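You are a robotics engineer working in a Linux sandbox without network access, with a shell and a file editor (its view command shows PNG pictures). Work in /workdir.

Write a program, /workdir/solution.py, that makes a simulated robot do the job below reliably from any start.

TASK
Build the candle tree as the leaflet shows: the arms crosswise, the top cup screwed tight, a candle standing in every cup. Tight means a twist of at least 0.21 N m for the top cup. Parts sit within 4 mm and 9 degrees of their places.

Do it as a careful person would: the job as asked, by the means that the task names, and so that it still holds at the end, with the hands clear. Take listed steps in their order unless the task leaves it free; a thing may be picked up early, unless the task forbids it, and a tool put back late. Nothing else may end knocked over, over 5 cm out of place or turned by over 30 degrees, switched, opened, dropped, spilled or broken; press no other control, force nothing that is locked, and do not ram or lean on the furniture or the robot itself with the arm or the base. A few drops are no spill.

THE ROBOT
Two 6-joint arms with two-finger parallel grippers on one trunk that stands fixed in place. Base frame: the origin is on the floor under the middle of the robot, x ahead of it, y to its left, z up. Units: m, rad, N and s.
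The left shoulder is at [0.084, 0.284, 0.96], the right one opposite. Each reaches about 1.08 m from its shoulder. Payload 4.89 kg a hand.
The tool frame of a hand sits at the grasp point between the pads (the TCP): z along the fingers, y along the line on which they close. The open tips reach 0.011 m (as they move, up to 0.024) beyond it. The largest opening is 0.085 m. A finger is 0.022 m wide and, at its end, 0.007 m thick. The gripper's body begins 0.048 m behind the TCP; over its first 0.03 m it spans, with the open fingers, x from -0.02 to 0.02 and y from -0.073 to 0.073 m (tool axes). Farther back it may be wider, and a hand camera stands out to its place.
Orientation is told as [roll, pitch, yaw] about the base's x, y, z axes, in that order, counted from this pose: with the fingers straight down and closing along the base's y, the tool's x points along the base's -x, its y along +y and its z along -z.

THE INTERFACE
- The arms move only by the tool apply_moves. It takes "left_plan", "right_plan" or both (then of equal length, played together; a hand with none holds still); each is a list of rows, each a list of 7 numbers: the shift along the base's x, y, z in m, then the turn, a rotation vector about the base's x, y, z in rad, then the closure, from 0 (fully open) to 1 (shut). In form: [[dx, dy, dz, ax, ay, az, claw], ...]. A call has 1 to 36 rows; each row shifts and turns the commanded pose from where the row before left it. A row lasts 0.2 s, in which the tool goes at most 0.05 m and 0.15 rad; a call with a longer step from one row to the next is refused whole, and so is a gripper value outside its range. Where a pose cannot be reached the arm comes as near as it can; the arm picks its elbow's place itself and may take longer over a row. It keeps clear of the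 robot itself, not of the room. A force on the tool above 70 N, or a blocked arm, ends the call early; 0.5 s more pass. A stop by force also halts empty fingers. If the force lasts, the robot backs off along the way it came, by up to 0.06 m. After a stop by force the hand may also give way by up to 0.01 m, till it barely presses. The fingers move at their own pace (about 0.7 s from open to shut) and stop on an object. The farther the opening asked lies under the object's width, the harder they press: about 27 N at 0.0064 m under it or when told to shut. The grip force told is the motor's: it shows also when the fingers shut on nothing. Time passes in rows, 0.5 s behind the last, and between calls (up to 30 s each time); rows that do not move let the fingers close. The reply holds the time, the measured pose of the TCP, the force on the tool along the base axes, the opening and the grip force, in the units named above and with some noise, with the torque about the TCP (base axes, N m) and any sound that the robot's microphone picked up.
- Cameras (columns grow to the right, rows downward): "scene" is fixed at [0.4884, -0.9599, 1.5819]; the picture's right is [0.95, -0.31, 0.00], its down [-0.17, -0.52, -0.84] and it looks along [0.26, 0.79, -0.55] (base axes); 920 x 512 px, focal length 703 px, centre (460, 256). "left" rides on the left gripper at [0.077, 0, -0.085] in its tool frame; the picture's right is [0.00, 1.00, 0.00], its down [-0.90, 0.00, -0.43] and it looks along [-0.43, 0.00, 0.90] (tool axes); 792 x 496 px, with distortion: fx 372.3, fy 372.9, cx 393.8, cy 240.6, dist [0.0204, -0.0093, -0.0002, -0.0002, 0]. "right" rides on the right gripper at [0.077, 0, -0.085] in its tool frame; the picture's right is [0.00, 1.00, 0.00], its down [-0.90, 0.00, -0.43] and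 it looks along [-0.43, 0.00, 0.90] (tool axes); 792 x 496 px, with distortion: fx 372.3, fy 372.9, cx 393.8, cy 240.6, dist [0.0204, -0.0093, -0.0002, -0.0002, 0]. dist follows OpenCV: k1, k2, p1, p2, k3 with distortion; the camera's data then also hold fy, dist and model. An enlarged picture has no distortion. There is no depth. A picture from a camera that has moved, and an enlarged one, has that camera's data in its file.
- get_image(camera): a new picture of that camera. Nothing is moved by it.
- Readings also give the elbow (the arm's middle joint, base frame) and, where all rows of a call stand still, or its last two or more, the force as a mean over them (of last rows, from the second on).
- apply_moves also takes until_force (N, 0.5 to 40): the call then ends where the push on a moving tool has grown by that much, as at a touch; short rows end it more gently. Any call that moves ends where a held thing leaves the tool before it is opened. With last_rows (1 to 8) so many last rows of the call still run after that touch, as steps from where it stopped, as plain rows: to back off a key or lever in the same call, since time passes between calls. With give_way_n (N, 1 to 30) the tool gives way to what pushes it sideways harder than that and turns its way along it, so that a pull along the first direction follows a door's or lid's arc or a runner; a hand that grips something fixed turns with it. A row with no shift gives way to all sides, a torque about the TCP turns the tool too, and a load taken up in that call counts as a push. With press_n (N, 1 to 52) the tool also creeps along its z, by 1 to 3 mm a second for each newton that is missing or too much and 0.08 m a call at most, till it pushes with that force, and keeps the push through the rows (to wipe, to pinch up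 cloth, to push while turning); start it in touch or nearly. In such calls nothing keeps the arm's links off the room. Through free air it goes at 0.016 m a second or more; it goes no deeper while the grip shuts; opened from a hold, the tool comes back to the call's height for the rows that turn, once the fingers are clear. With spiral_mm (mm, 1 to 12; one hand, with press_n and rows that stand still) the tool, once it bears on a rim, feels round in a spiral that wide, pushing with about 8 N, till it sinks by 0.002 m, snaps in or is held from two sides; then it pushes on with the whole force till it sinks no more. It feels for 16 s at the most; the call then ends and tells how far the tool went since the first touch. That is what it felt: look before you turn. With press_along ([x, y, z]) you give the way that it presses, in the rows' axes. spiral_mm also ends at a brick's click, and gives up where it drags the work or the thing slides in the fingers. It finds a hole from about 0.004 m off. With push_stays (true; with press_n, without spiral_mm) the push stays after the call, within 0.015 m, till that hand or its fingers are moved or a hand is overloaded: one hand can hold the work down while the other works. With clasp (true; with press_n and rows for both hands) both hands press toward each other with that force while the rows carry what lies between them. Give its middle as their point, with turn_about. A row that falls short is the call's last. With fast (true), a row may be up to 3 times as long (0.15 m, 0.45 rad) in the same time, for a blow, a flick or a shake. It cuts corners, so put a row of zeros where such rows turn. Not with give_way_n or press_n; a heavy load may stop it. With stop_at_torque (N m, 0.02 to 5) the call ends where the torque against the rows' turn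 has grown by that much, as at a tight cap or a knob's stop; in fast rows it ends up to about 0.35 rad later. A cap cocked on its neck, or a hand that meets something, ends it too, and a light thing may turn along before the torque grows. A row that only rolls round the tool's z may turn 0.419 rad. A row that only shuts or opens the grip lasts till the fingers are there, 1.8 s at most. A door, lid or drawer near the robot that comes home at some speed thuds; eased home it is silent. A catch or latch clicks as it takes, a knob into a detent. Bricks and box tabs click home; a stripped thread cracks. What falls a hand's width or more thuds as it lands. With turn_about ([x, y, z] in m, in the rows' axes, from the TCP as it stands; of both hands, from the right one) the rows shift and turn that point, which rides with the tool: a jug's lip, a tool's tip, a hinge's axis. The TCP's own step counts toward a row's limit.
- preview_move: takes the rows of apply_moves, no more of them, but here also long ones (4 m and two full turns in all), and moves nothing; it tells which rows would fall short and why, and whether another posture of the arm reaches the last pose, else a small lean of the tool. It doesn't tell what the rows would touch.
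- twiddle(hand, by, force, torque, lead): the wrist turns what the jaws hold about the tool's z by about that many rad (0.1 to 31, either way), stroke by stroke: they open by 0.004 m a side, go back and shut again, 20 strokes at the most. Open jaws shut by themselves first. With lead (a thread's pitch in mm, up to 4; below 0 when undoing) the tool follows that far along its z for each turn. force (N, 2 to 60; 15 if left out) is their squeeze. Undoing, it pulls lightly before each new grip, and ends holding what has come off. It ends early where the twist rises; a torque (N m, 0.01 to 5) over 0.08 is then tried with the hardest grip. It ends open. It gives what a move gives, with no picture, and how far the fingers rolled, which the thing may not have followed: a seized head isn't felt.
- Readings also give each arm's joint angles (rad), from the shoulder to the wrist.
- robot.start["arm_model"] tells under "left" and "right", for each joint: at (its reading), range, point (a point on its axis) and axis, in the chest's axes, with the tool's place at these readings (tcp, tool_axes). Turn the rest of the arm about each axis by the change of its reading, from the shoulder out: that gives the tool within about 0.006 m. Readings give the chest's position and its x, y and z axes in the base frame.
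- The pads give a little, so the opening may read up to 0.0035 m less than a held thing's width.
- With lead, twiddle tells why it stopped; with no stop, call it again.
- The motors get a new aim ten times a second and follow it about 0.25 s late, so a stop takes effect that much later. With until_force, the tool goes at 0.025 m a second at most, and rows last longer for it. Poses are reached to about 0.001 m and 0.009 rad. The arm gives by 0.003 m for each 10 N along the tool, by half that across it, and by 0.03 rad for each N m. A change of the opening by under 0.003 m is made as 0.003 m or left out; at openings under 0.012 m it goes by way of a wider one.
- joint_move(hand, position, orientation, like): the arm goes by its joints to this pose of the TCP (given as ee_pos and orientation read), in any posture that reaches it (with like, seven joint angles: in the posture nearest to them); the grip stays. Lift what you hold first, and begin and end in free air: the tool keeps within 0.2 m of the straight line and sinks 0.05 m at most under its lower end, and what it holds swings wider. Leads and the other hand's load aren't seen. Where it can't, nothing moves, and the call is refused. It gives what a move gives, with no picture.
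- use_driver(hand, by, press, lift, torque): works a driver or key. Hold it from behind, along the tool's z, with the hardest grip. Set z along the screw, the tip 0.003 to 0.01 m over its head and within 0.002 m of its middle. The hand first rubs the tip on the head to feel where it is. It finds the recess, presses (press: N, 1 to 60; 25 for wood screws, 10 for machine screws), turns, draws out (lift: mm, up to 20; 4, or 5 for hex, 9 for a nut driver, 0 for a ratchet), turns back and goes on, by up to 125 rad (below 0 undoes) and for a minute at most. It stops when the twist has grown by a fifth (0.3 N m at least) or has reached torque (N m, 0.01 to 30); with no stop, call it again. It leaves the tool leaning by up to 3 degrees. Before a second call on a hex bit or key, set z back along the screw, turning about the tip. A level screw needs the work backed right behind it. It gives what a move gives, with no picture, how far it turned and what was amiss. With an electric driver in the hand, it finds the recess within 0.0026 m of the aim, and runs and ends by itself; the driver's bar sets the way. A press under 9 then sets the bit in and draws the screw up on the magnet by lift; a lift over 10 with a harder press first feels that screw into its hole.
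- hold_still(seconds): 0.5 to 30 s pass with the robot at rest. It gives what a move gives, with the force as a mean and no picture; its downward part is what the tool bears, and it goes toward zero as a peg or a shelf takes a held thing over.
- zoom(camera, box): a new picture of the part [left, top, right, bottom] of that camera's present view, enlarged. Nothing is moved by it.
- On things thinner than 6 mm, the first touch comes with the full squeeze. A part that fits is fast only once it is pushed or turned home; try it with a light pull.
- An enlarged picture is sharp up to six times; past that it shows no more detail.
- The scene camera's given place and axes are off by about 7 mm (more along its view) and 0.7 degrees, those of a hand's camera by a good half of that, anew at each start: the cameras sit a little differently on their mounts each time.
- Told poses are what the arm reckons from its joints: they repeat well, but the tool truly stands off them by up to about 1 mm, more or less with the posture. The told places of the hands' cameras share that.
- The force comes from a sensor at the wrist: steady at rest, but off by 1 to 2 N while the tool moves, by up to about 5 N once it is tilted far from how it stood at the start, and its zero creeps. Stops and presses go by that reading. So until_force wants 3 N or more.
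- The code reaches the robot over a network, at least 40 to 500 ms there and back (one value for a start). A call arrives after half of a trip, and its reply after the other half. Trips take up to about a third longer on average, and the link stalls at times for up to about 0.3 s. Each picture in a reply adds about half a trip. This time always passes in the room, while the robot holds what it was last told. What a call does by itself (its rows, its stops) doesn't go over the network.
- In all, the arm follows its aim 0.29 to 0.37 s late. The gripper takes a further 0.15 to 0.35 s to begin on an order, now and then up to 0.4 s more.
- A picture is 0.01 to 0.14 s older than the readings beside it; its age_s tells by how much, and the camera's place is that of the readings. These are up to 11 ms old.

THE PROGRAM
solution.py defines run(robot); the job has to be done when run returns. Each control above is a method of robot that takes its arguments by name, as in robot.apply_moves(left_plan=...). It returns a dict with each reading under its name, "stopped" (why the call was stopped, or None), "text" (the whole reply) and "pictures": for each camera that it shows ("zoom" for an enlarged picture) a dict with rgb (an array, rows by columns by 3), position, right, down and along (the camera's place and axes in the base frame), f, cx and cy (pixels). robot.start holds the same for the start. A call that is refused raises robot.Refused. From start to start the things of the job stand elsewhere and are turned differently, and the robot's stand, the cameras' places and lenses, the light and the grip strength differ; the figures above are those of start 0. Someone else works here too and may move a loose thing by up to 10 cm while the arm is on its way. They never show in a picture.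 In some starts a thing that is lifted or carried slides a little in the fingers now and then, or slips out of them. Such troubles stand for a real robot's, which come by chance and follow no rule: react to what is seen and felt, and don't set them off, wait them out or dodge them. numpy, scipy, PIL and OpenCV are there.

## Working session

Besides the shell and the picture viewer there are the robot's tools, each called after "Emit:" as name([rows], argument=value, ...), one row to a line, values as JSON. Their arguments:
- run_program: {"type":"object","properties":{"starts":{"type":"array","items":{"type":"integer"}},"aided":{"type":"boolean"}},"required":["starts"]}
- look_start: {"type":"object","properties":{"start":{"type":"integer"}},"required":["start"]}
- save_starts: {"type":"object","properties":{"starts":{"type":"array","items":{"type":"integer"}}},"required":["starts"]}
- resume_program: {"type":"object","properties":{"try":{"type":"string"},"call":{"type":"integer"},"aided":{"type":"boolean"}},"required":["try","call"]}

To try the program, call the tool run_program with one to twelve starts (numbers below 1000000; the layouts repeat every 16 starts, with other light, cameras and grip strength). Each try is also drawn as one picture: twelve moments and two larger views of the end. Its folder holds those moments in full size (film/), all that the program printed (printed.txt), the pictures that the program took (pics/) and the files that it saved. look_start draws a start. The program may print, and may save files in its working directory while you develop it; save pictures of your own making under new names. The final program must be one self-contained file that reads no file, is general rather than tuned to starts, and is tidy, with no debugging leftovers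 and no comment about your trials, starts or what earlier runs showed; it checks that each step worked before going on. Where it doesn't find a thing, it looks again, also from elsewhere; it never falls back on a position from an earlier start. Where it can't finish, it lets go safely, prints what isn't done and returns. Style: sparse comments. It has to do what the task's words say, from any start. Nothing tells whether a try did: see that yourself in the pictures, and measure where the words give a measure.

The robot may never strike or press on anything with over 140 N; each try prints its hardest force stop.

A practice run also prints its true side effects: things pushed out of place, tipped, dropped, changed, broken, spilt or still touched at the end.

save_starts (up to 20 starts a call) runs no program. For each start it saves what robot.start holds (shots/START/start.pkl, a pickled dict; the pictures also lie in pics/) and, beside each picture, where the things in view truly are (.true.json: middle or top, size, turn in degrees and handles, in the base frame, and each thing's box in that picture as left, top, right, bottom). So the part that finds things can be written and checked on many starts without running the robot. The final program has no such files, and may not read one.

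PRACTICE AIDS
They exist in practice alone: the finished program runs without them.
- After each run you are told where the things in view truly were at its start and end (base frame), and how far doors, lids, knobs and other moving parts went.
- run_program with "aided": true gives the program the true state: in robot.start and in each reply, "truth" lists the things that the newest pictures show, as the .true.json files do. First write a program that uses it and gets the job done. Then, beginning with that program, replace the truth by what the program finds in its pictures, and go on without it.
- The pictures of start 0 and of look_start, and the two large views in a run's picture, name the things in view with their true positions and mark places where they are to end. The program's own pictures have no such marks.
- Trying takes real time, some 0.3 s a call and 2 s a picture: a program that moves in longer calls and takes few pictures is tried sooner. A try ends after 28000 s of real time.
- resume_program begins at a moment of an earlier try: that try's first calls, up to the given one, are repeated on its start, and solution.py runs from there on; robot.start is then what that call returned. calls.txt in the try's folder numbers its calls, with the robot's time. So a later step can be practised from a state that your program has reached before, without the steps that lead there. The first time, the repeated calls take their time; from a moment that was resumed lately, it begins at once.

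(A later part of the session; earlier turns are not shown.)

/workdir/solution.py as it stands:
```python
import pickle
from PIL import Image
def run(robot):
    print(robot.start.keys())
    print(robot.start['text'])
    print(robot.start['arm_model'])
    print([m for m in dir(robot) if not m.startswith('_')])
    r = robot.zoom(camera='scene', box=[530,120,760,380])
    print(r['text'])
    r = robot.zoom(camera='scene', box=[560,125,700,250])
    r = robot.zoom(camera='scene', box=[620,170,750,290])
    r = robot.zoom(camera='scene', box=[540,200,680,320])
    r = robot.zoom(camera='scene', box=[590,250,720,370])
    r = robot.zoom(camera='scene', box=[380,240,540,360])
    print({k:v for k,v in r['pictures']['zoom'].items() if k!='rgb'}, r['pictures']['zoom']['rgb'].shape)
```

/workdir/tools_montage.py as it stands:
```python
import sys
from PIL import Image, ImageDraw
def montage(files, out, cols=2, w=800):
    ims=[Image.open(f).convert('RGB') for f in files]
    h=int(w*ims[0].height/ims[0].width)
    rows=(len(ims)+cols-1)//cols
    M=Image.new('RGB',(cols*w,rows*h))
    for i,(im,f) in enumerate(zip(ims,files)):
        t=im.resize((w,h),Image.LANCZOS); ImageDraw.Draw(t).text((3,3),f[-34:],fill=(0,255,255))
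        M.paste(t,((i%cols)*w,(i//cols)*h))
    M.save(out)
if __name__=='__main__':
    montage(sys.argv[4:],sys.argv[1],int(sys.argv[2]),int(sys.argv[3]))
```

View /workdir/pics/m0.png

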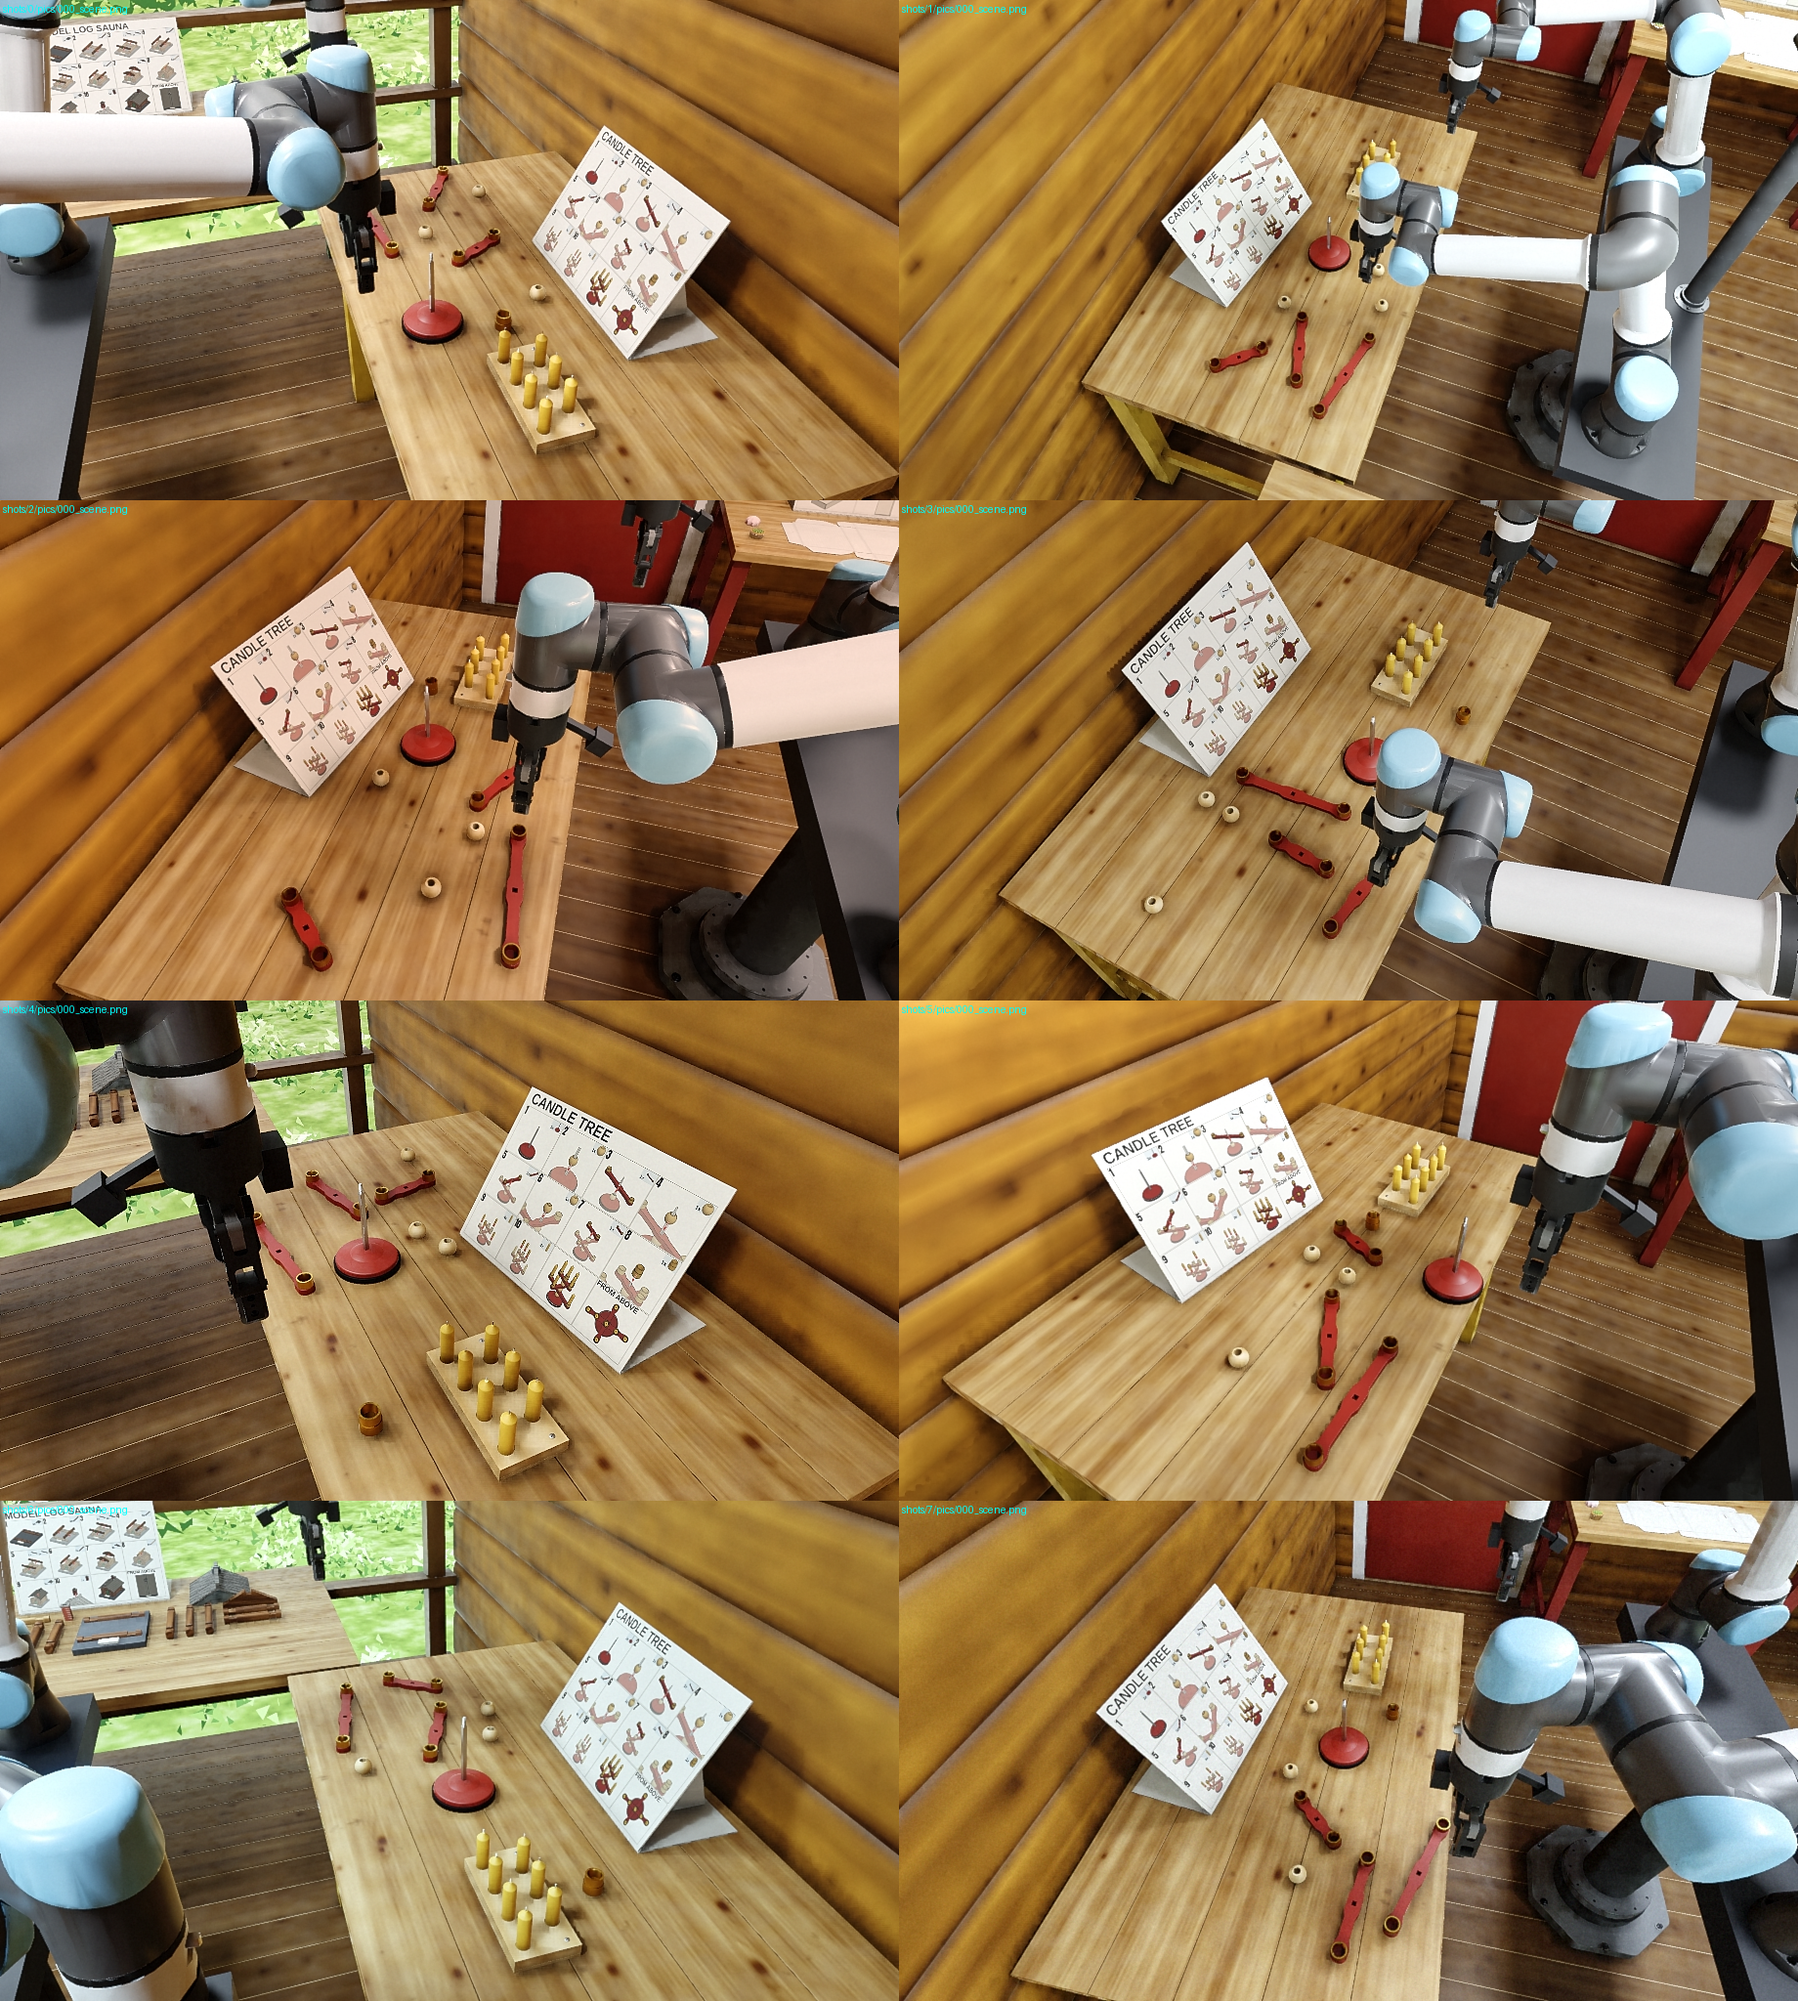

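View /workdir/pics/m1.png

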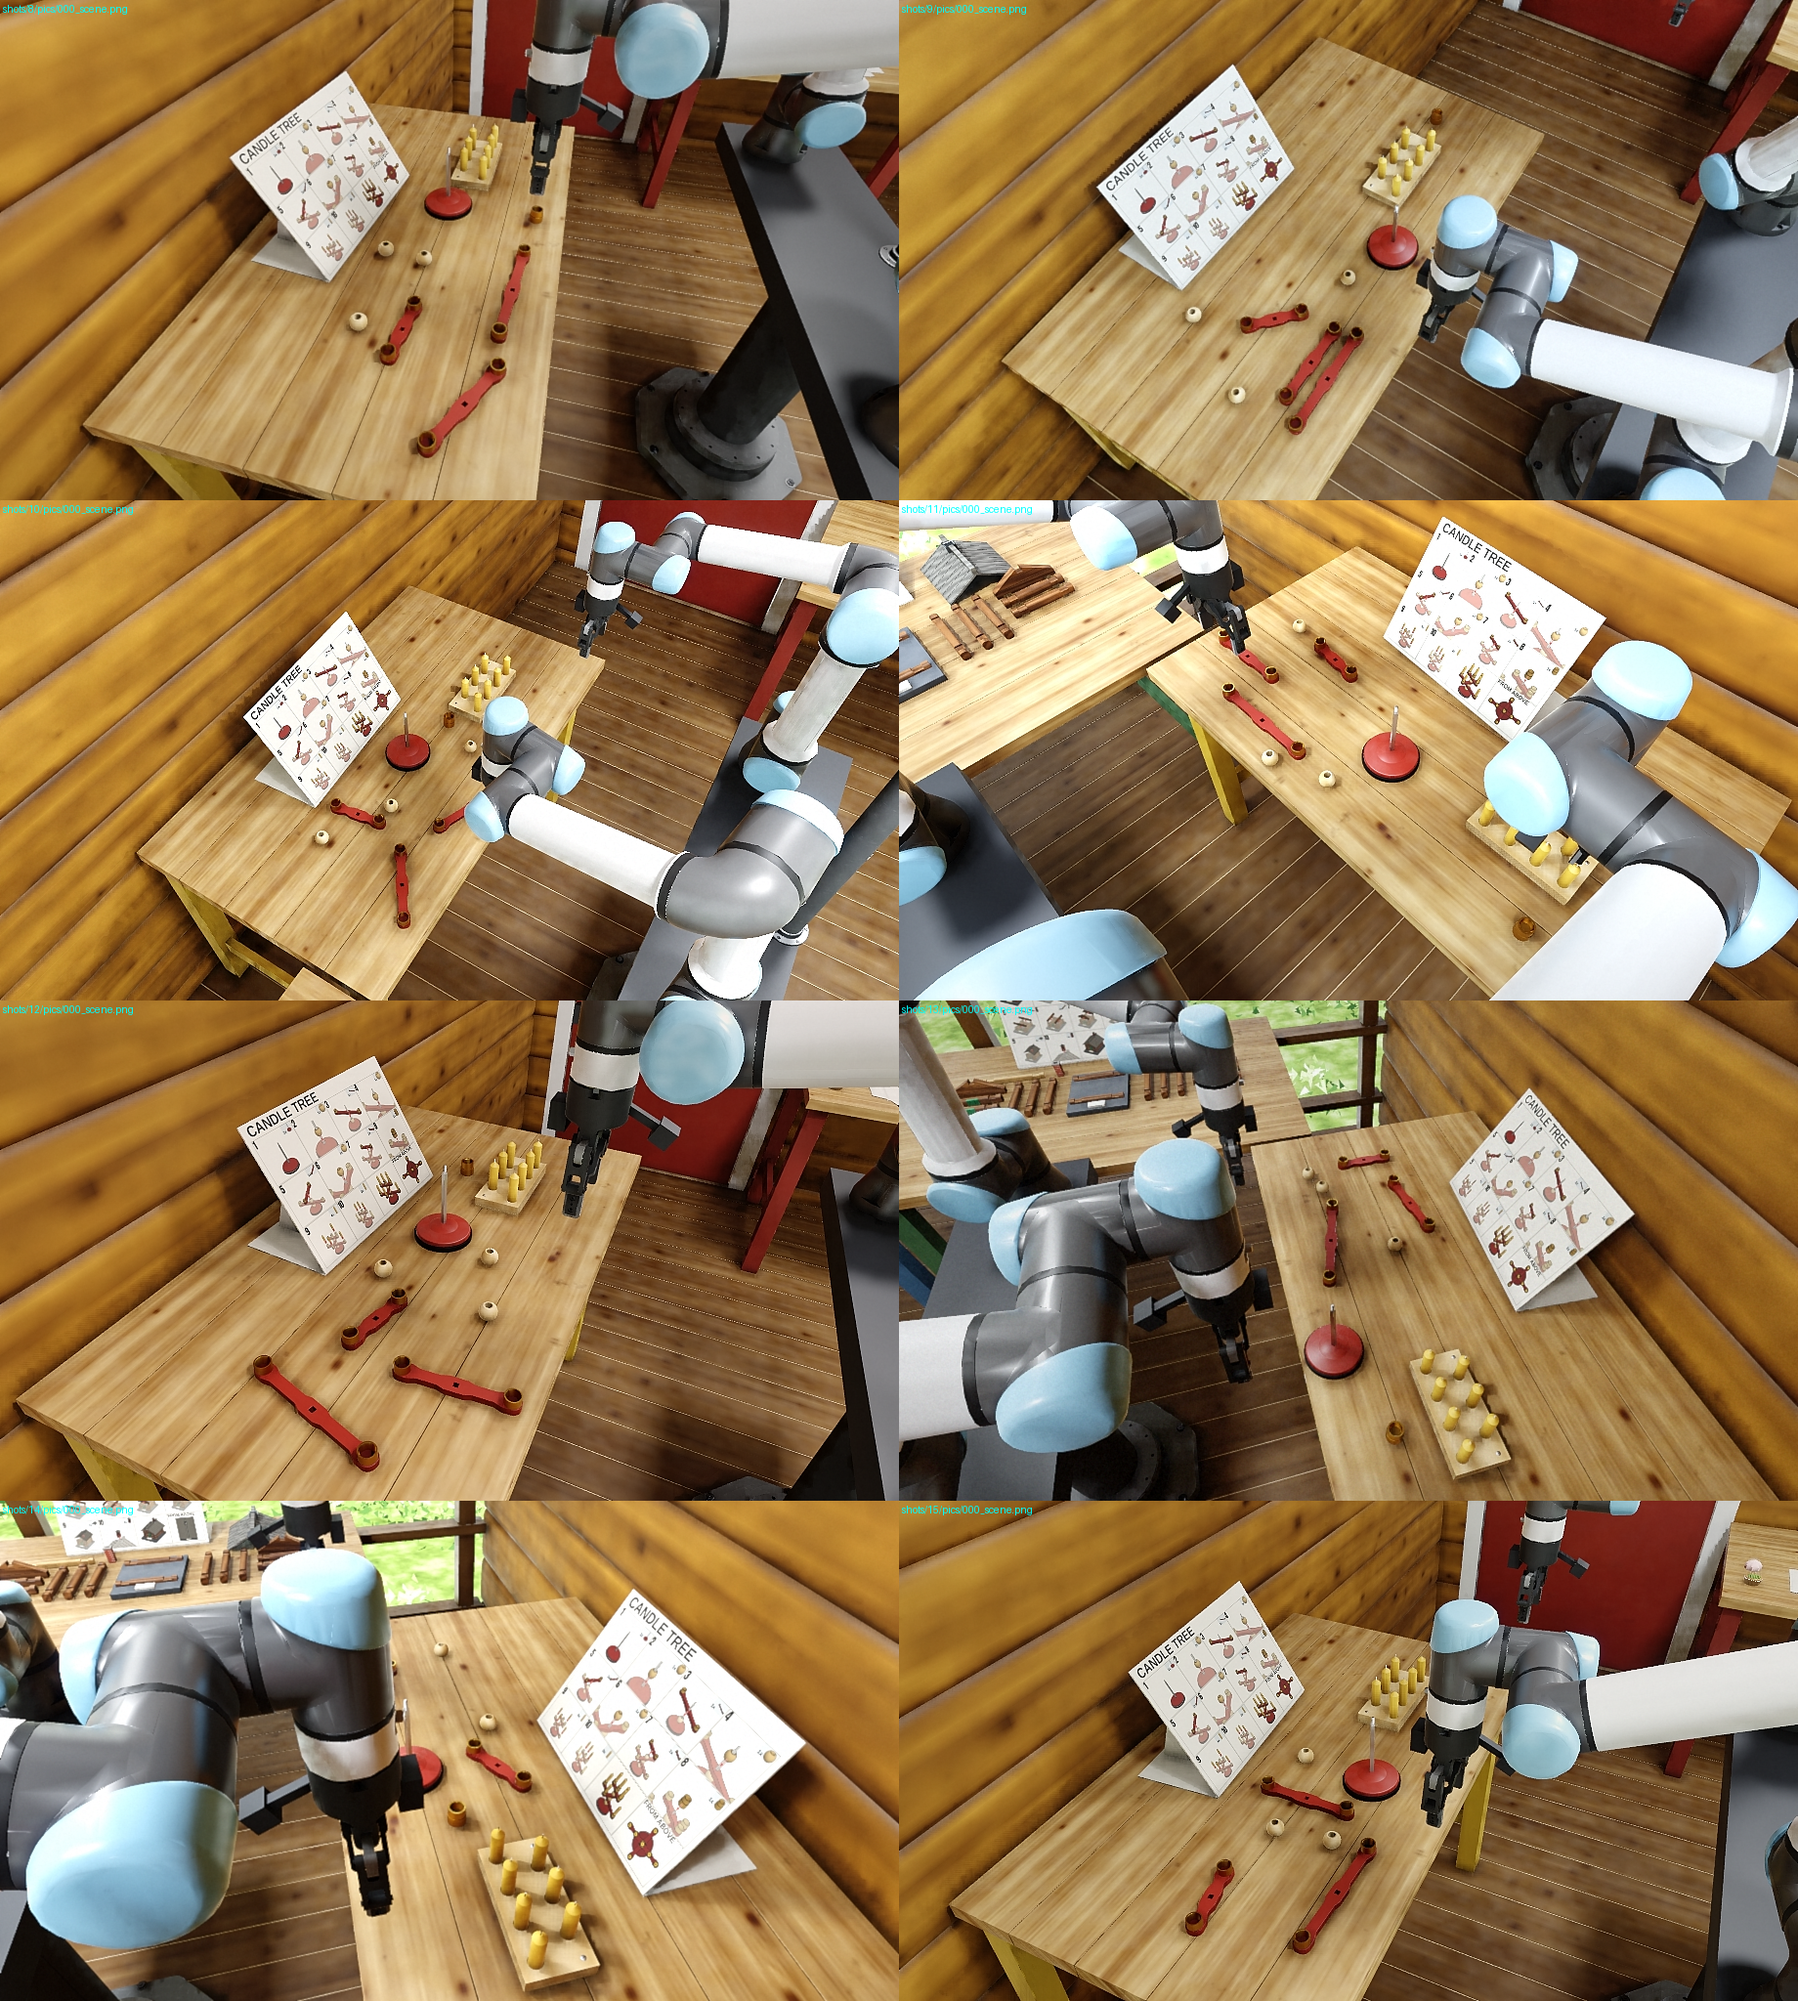

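```bash
cd /workdir; mkdir -p dev; cat > dev/mini.py <<'EOF'
import numpy as np, time
from scipy.spatial.transform import Rotation as Rot
R0 = np.diag([-1., 1., -1.])
def tool(yaw, tilt):
    return Rot.from_euler('ZY', [yaw, -tilt]).as_matrix() @ R0
class B:
    def __init__(s, robot):
        s.r = robot; s.last = robot.start; s.claw = {'left': 0., 'right': 0.}
    def pose(s, h):
        return np.array(s.last[h + '_ee_pos']), Rot.from_euler('xyz', s.last[h + '_orientation']).as_matrix() @ R0
    def go(s, h, p=None, R=None, claw=None, step=0.04, **kw):
        p0, Ra = s.pose(h)
        p = p0 if p is None else np.array(p, float); R = Ra if R is None else R
        if claw is not None: s.claw[h] = claw
        w = Rot.from_matrix(R @ Ra.T).as_rotvec()
        n = int(max(1, np.ceil(np.linalg.norm(p - p0) / step), np.ceil(np.linalg.norm(w) / 0.13)))
        rows = [list(map(float, [*((p - p0) / n), *(w / n), s.claw[h]]))] * n
        for i in range(0, n, 36):
            t = time.time()
            s.last = s.r.apply_moves(**{h + '_plan': rows[i:i + 36]}, **kw)
        q, Q = s.pose(h)
        print('go', h, np.round(p, 4), 'err', np.round((q - p) * 1000, 1), np.round(Rot.from_matrix(Q @ R.T).as_rotvec(), 3), s.last['stopped'], list(s.last['pictures']), 'F', s.last[h + '_force'], 'gap', s.last[h + '_finger_gap'], 't', s.last['time'], round(time.time() - t, 1))
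        return s.last
    def zoom_at(s, cam, P, half):
        pic = s.r.get_image(camera=cam)['pictures'][cam]
        d = np.array(P) - pic['position']; z = d @ pic['along']
        u = pic['cx'] + pic['f'] * (d @ pic['right']) / z; v = pic['cy'] + pic['f'] * (d @ pic['down']) / z
        a = pic['f'] * half / z; H, W = pic['rgb'].shape[:2]
        box = [int(max(0, u - a * W / H)), int(max(0, v - a)), int(min(W, u + a * W / H)), int(min(H, v + a))]
        r = s.r.zoom(camera=cam, box=box); print(cam, box, r['text'][-200:], {k: v for k, v in r['pictures']['zoom'].items() if k != 'rgb'})
        return r
EOF
cat dev/mini.py > solution.py; cat >> solution.py <<'EOF'
def run(robot):
    b = B(robot)
    r = b.go('right', [0.6, -0.45, 1.1])
    print(r['text'])
    b.go('left', [0.85, 0.15, 1.05], tool(0, 0.5))
    robot.zoom(camera='left', box=[150, 50, 650, 360])
    b.go('left', [0.73, 0.025, 0.94], tool(0, 0.5))
    b.zoom_at('left', [0.77, 0.025, 0.895], 0.025)
    b.zoom_at('left', [0.77, 0.025, 0.77], 0.05)
    b.zoom_at('scene', [0.68, 0.025, 1.02], 0.13)
    b.go('left', [0.73, 0.025, 1.0], tool(0, 0))
    b.go('left', [0.77, 0.025, 0.94], tool(0, 0))
    b.zoom_at('left', [0.77, 0.025, 0.895], 0.025)
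    b.zoom_at('scene', [0.75, 0.025, 1.02], 0.11)
    b.go('left', None, None, 1)
    b.zoom_at('scene', [0.75, 0.025, 1.02], 0.11)
    b.go('left', None, tool(1.57, 0), 0)
    b.zoom_at('scene', [0.75, 0.025, 1.02], 0.11)
    b.go('left', [0.9, 0.237, 0.95], tool(0, 0.2))
    b.go('left', [0.937, 0.237, 0.81], tool(0, 0.2))
    b.zoom_at('left', [0.937, 0.237, 0.75], 0.05)
    b.go('left', [0.846, 0.332, 0.81], tool(0, 0.0))
    b.zoom_at('left', [0.846, 0.332, 0.754], 0.025)
    b.go('left', [0.7, 0.4, 1.05], tool(0, 0.0))
    b.go('right', [0.85, -0.05, 1.0], tool(0.3, 0.3))
    b.go('right', [0.895, -0.028, 0.82], tool(0.0, 0.2))
    b.zoom_at('right', [0.895, -0.028, 0.757], 0.025)
    b.go('right', [0.85, -0.05, 1.0], tool(0.3, 0.3))
    b.go('right', [0.85, -0.304, 1.0], tool(0.0, 0.5))
    b.go('right', [0.852, -0.304, 0.815], tool(0.0, 0.5), 0.4)
    b.go('right', None, None, 1)
    b.zoom_at('right', [0.852, -0.304, 0.79], 0.05)
    b.go('right', [0.852, -0.304, 0.90], tool(0.0, 0.5), step=0.01)
    b.zoom_at('right', [0.852, -0.304, 0.86], 0.04)
    b.zoom_at('scene', [0.852, -0.304, 0.86], 0.07)
    print(b.last['text'])
EOF
```

```text
(no output)
```

Emit:
run_program(starts=[0])

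```text
start 0: the program ran to its end; ended at 41 s after 45 calls; force stops 0; side effects: tree candle3 is still touched; picture: runs/003_start0/film.png
truly, at the start (base frame, m): candle tree foot middle [0.77, 0.025, 0.822], turned 0.0 degrees; birch bead middle [0.996, 0.038, 0.754], turned -60.0 degrees; long arm middle [0.744, 0.399, 0.753], turned -84.0 degrees; birch bead middle [1.03, 0.48, 0.754], turned -18.0 degrees; medium arm middle [0.933, 0.533, 0.753], turned -119.0 degrees; birch bead middle [0.846, 0.332, 0.754], turned -171.0 degrees; short arm middle [0.937, 0.237, 0.753], turned 30.0 degrees; beeswax candle middle [0.852, -0.136, 0.788], turned -90.0 degrees; beeswax candle middle [0.852, -0.192, 0.788], turned -90.0 degrees; beeswax candle middle [0.852, -0.248, 0.788], turned -90.0 degrees; beeswax candle middle [0.852, -0.304, 0.788], turned -90.0 degrees; beeswax candle middle [0.908, -0.164, 0.788], turned -90.0 degrees; beeswax candle middle [0.908, -0.22, 0.788], turned -90.0 degrees; beeswax candle middle [0.908, -0.276, 0.788], turned -90.0 degrees; top cup middle [0.895, -0.028, 0.757], turned -79.0 degrees
truly, at the end (base frame, m): candle tree foot middle [0.77, 0.025, 0.822], turned 0.0 degrees; birch bead middle [0.996, 0.038, 0.754], turned -60.0 degrees; long arm middle [0.744, 0.399, 0.753], turned -84.0 degrees; birch bead middle [1.03, 0.48, 0.754], turned -18.0 degrees; medium arm middle [0.933, 0.533, 0.753], turned -119.0 degrees; birch bead middle [0.846, 0.332, 0.754], turned -171.0 degrees; short arm middle [0.937, 0.237, 0.753], turned 30.0 degrees; beeswax candle middle [0.852, -0.136, 0.788], turned -90.0 degrees; beeswax candle middle [0.852, -0.192, 0.788], turned -90.0 degrees; beeswax candle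 middle [0.852, -0.248, 0.788], turned -90.0 degrees; beeswax candle middle [0.853, -0.304, 0.873], turned -90.0 degrees; beeswax candle middle [0.908, -0.164, 0.788], turned -90.0 degrees; beeswax candle middle [0.908, -0.22, 0.788], turned -90.0 degrees; beeswax candle middle [0.908, -0.276, 0.788], turned -90.0 degrees
013, 1.    , 0.0024]), 'down': array([ 0.7974, -0.0025,  0.6034]), 'along': array([ 0.6034,  0.001 , -0.7974]), 'f': 1587.6, 'cx': 390.9, 'cy': 306.9, 'age_s': 0.043}
go right [ 0.85 -0.05  1.  ] err [-0.3 -0.2 -0.1] [ 0.002 -0.001 -0.001] None [] F [-0.4, 0.1, -0.7] gap 0.0852 t 32.2 1.2
go right [ 0.85  -0.304  1.   ] err [ 0.3 -1.  -0.3] [0.004 0.001 0.   ] None [] F [-0.6, 0.0, 0.0] gap 0.0852 t 34.2 1.3
go right [ 0.852 -0.304  0.815] err [-0.6  1.3  0.7] [-0.008 -0.002  0.001] None [] F [-0.4, 0.6, 0.3] gap 0.0512 t 35.9 1.4
go right [ 0.8514 -0.3027  0.8157] err [ 0.  -0.8 -0.5] [-0.002 -0.    -0.001] None [] F [0.0, -0.3, -0.5] gap 0.0201 t 37.9 2.0
right [159, 129, 634, 427] 1.68 times; it has an f, cx and cy of its own {'position': array([ 0.743 , -0.3046,  0.8528]), 'right': array([ 2.0e-04,  1.0e+00, -8.4e-03]), 'down': array([0.5839, 0.0068, 0.8117]), 'along': array([ 0.8117, -0.005 , -0.5839]), 'f': 625.0, 'cx': 391.3, 'cy': 186.7, 'age_s': 0.029}
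go right [ 0.852 -0.304  0.9  ] err [ 0.2 -0.1 -0.3] [0.004 0.002 0.002] None [] F [-0.8, 0.0, -0.9] gap 0.0201 t 40.5 3.1
right [219, 130, 577, 353] 2.22 times; it has an f, cx and cy of its own {'position': array([ 0.7441, -0.3059,  0.9378]), 'right': array([2.0e-04, 1.0e+00, 3.5e-03]), 'down': array([ 0.5876, -0.0029,  0.8092]), 'along': array([ 0.8092,  0.0019, -0.5876]), 'f': 827.0, 'cx': 386.6, 'cy': 246.9, 'age_s': 0.034}
scene [469, 344, 644, 442] 5.22 times; it has an f, cx and cy of its own {'position': array([ 0.4884, -0.9599,  1.5819]), 'right': array([ 0.9497, -0.3131,  0.    ]), 'down': array([-0.1722, -0.5222, -0.8352]), 'along': array([ 0.2615,  0.7932, -0.5499]), 'f': 3674.7, 'cx': -44.2, 'cy': -459.8, 'age_s': 0.049}
time: 40.5
left_ee_pos: [0.7005, 0.4, 1.0494]
left_orientation: [0.002, -0.002, -0.002]
left_force: [0.3, -0.1, -0.1]
left_ft_torque: [0.02, 0.05, 0.0]
left_finger_gap: 0.0852
left_grip_force: 0.0
left_joint angles: [-0.178, 0.337, 0.0, 1.412, 1.751, 1.573, -0.182]
left_elbow: [0.1999, 0.438, 1.3612]
right_ee_pos: [0.8522, -0.3041, 0.8997]
right_orientation: [0.004, -0.498, 0.0]
right_force: [-0.8, 0.0, -0.9]
right_ft_torque: [0.01, -0.18, 0.06]
right_finger_gap: 0.0201
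right_grip_force: 26.8
right_joint angles: [-0.028, 0.675, 0.0, 1.513, 2.686, 1.555, -0.024]
right_elbow: [0.3259, -0.4202, 1.2921]
right joints allow a turn about the tool's z of: [2.967, -2.967]
chest position: [-0.0001, -0.0001, 0.9601]
chest axes: [[1.0, 0.0, 0.0], [0.0, 1.0, 0.0], [0.0, 0.0, 1.0]]
```

```bash
cd /workdir; grep '^go' runs/003_start0/printed.txt; ls runs/003_start0/pics/*zoom.png; cat runs/003_start0/calls.txt | head
```

```text
go right [ 0.6  -0.45  1.1 ] err [-0.7  0.2  0.6] [ 0.002 -0.     0.   ] None [] F [0.1, -0.4, 0.3] gap 0.0852 t 2.1 1.6
go left [0.85 0.15 1.05] err [-0.4  0.7  0.1] [-0.002  0.004  0.004] None [] F [-1.4, 0.4, -1.1] gap 0.0852 t 5.2 2.3
go left [0.73  0.025 0.94 ] err [ 0.2 -0.7 -0.4] [ 0.003 -0.006 -0.006] None [] F [-1.1, 0.5, -1.3] gap 0.0852 t 7.9 1.7
go left [0.73  0.025 1.   ] err [0.1 0.5 1. ] [-0.002 -0.     0.003] None [] F [-0.7, 0.0, 0.0] gap 0.0852 t 9.9 1.0
go left [0.77  0.025 0.94 ] err [ 0.2 -0.1 -0.2] [-0.     0.002  0.002] None [] F [-0.1, -0.4, 0.6] gap 0.0852 t 10.9 0.7
go left [0.7702 0.0249 0.9398] err [ 0.4  0.5 -0.4] [ 0.    -0.002  0.   ] None [] F [-0.1, -0.5, -0.1] gap 0.0 t 12.9 1.1
go left [0.7706 0.0254 0.9394] err [-0.1  0.   0.1] [ 0.     0.    -0.006] None [] F [-0.2, -0.3, 0.0] gap 0.0852 t 16.3 2.2
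go left [0.9   0.237 0.95 ] err [ 0.7  0.1 -0.8] [ 0.     0.006 -0.002] None [] F [-0.9, -0.3, -0.9] gap 0.0852 t 19.9 2.5
go left [0.937 0.237 0.81 ] err [ 0.4 -0.1  0.8] [ 0.005 -0.002  0.008] None [] F [-0.3, 0.0, -0.7] gap 0.0852 t 21.3 1.2
go left [0.846 0.332 0.81 ] err [-0.9  0.1 -0.3] [-0.    -0.002 -0.002] None [] F [-0.2, -0.3, -0.1] gap 0.0852 t 22.9 1.5
go left [0.7  0.4  1.05] err [ 0.6 -0.1 -0.3] [-0.    -0.003 -0.002] None [] F [-0.6, -0.6, -0.5] gap 0.0852 t 25.3 1.6
go right [ 0.85 -0.05  1.  ] err [-0.9  0.1 -0.5] [-0.005  0.004  0.003] None [] F [0.0, 0.0, -0.4] gap 0.0852 t 28.7 2.4
go right [ 0.895 -0.028  0.82 ] err [0.6 0.2 0.4] [ 0.002 -0.003 -0.001] None [] F [-0.1, 0.2, -0.3] gap 0.0852 t 30.4 1.5
go right [ 0.85 -0.05  1.  ] err [-0.3 -0.2 -0.1] [ 0.002 -0.001 -0.001] None [] F [-0.4, 0.1, -0.7] gap 0.0852 t 32.2 1.2
go right [ 0.85  -0.304  1.   ] err [ 0.3 -1.  -0.3] [0.004 0.001 0.   ] None [] F [-0.6, 0.0, 0.0] gap 0.0852 t 34.2 1.3
go right [ 0.852 -0.304  0.815] err [-0.6  1.3  0.7] [-0.008 -0.002  0.001] None [] F [-0.4, 0.6, 0.3] gap 0.0512 t 35.9 1.4
go right [ 0.8514 -0.3027  0.8157] err [ 0.  -0.8 -0.5] [-0.002 -0.    -0.001] None [] F [0.0, -0.3, -0.5] gap 0.0201 t 37.9 2.0
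go right [ 0.852 -0.304  0.9  ] err [ 0.2 -0.1 -0.3] [0.004 0.002 0.002] None [] F [-0.8, 0.0, -0.9] gap 0.0201 t 40.5 3.1
runs/003_start0/pics/004_zoom.png
runs/003_start0/pics/007_zoom.png
runs/003_start0/pics/009_zoom.png
runs/003_start0/pics/011_zoom.png
runs/003_start0/pics/015_zoom.png
runs/003_start0/pics/017_zoom.png
runs/003_start0/pics/020_zoom.png
runs/003_start0/pics/023_zoom.png
runs/003_start0/pics/027_zoom.png
runs/003_start0/pics/031_zoom.png
runs/003_start0/pics/037_zoom.png
runs/003_start0/pics/044_zoom.png
runs/003_start0/pics/048_zoom.png
runs/003_start0/pics/050_zoom.png
1 2.1 s apply_moves
2 5.2 s apply_moves
3 5.2 s zoom
4 7.9 s apply_moves
5 8.0 s get_image
6 8.1 s zoom
7 8.1 s get_image
8 8.2 s zoom
9 8.3 s get_image
10 8.4 s zoom
```

```bash
cd /workdir; P=runs/003_start0/pics; python3 tools_montage.py pics/a.png 2 792 $P/007_zoom.png $P/009_zoom.png $P/015_zoom.png $P/027_zoom.png $P/031_zoom.png $P/037_zoom.png $P/044_zoom.png $P/048_zoom.png; python3 tools_montage.py pics/b.png 2 800 $P/011_zoom.png $P/017_zoom.png $P/020_zoom.png $P/023_zoom.png $P/050_zoom.png
```

```text
(no output)
```

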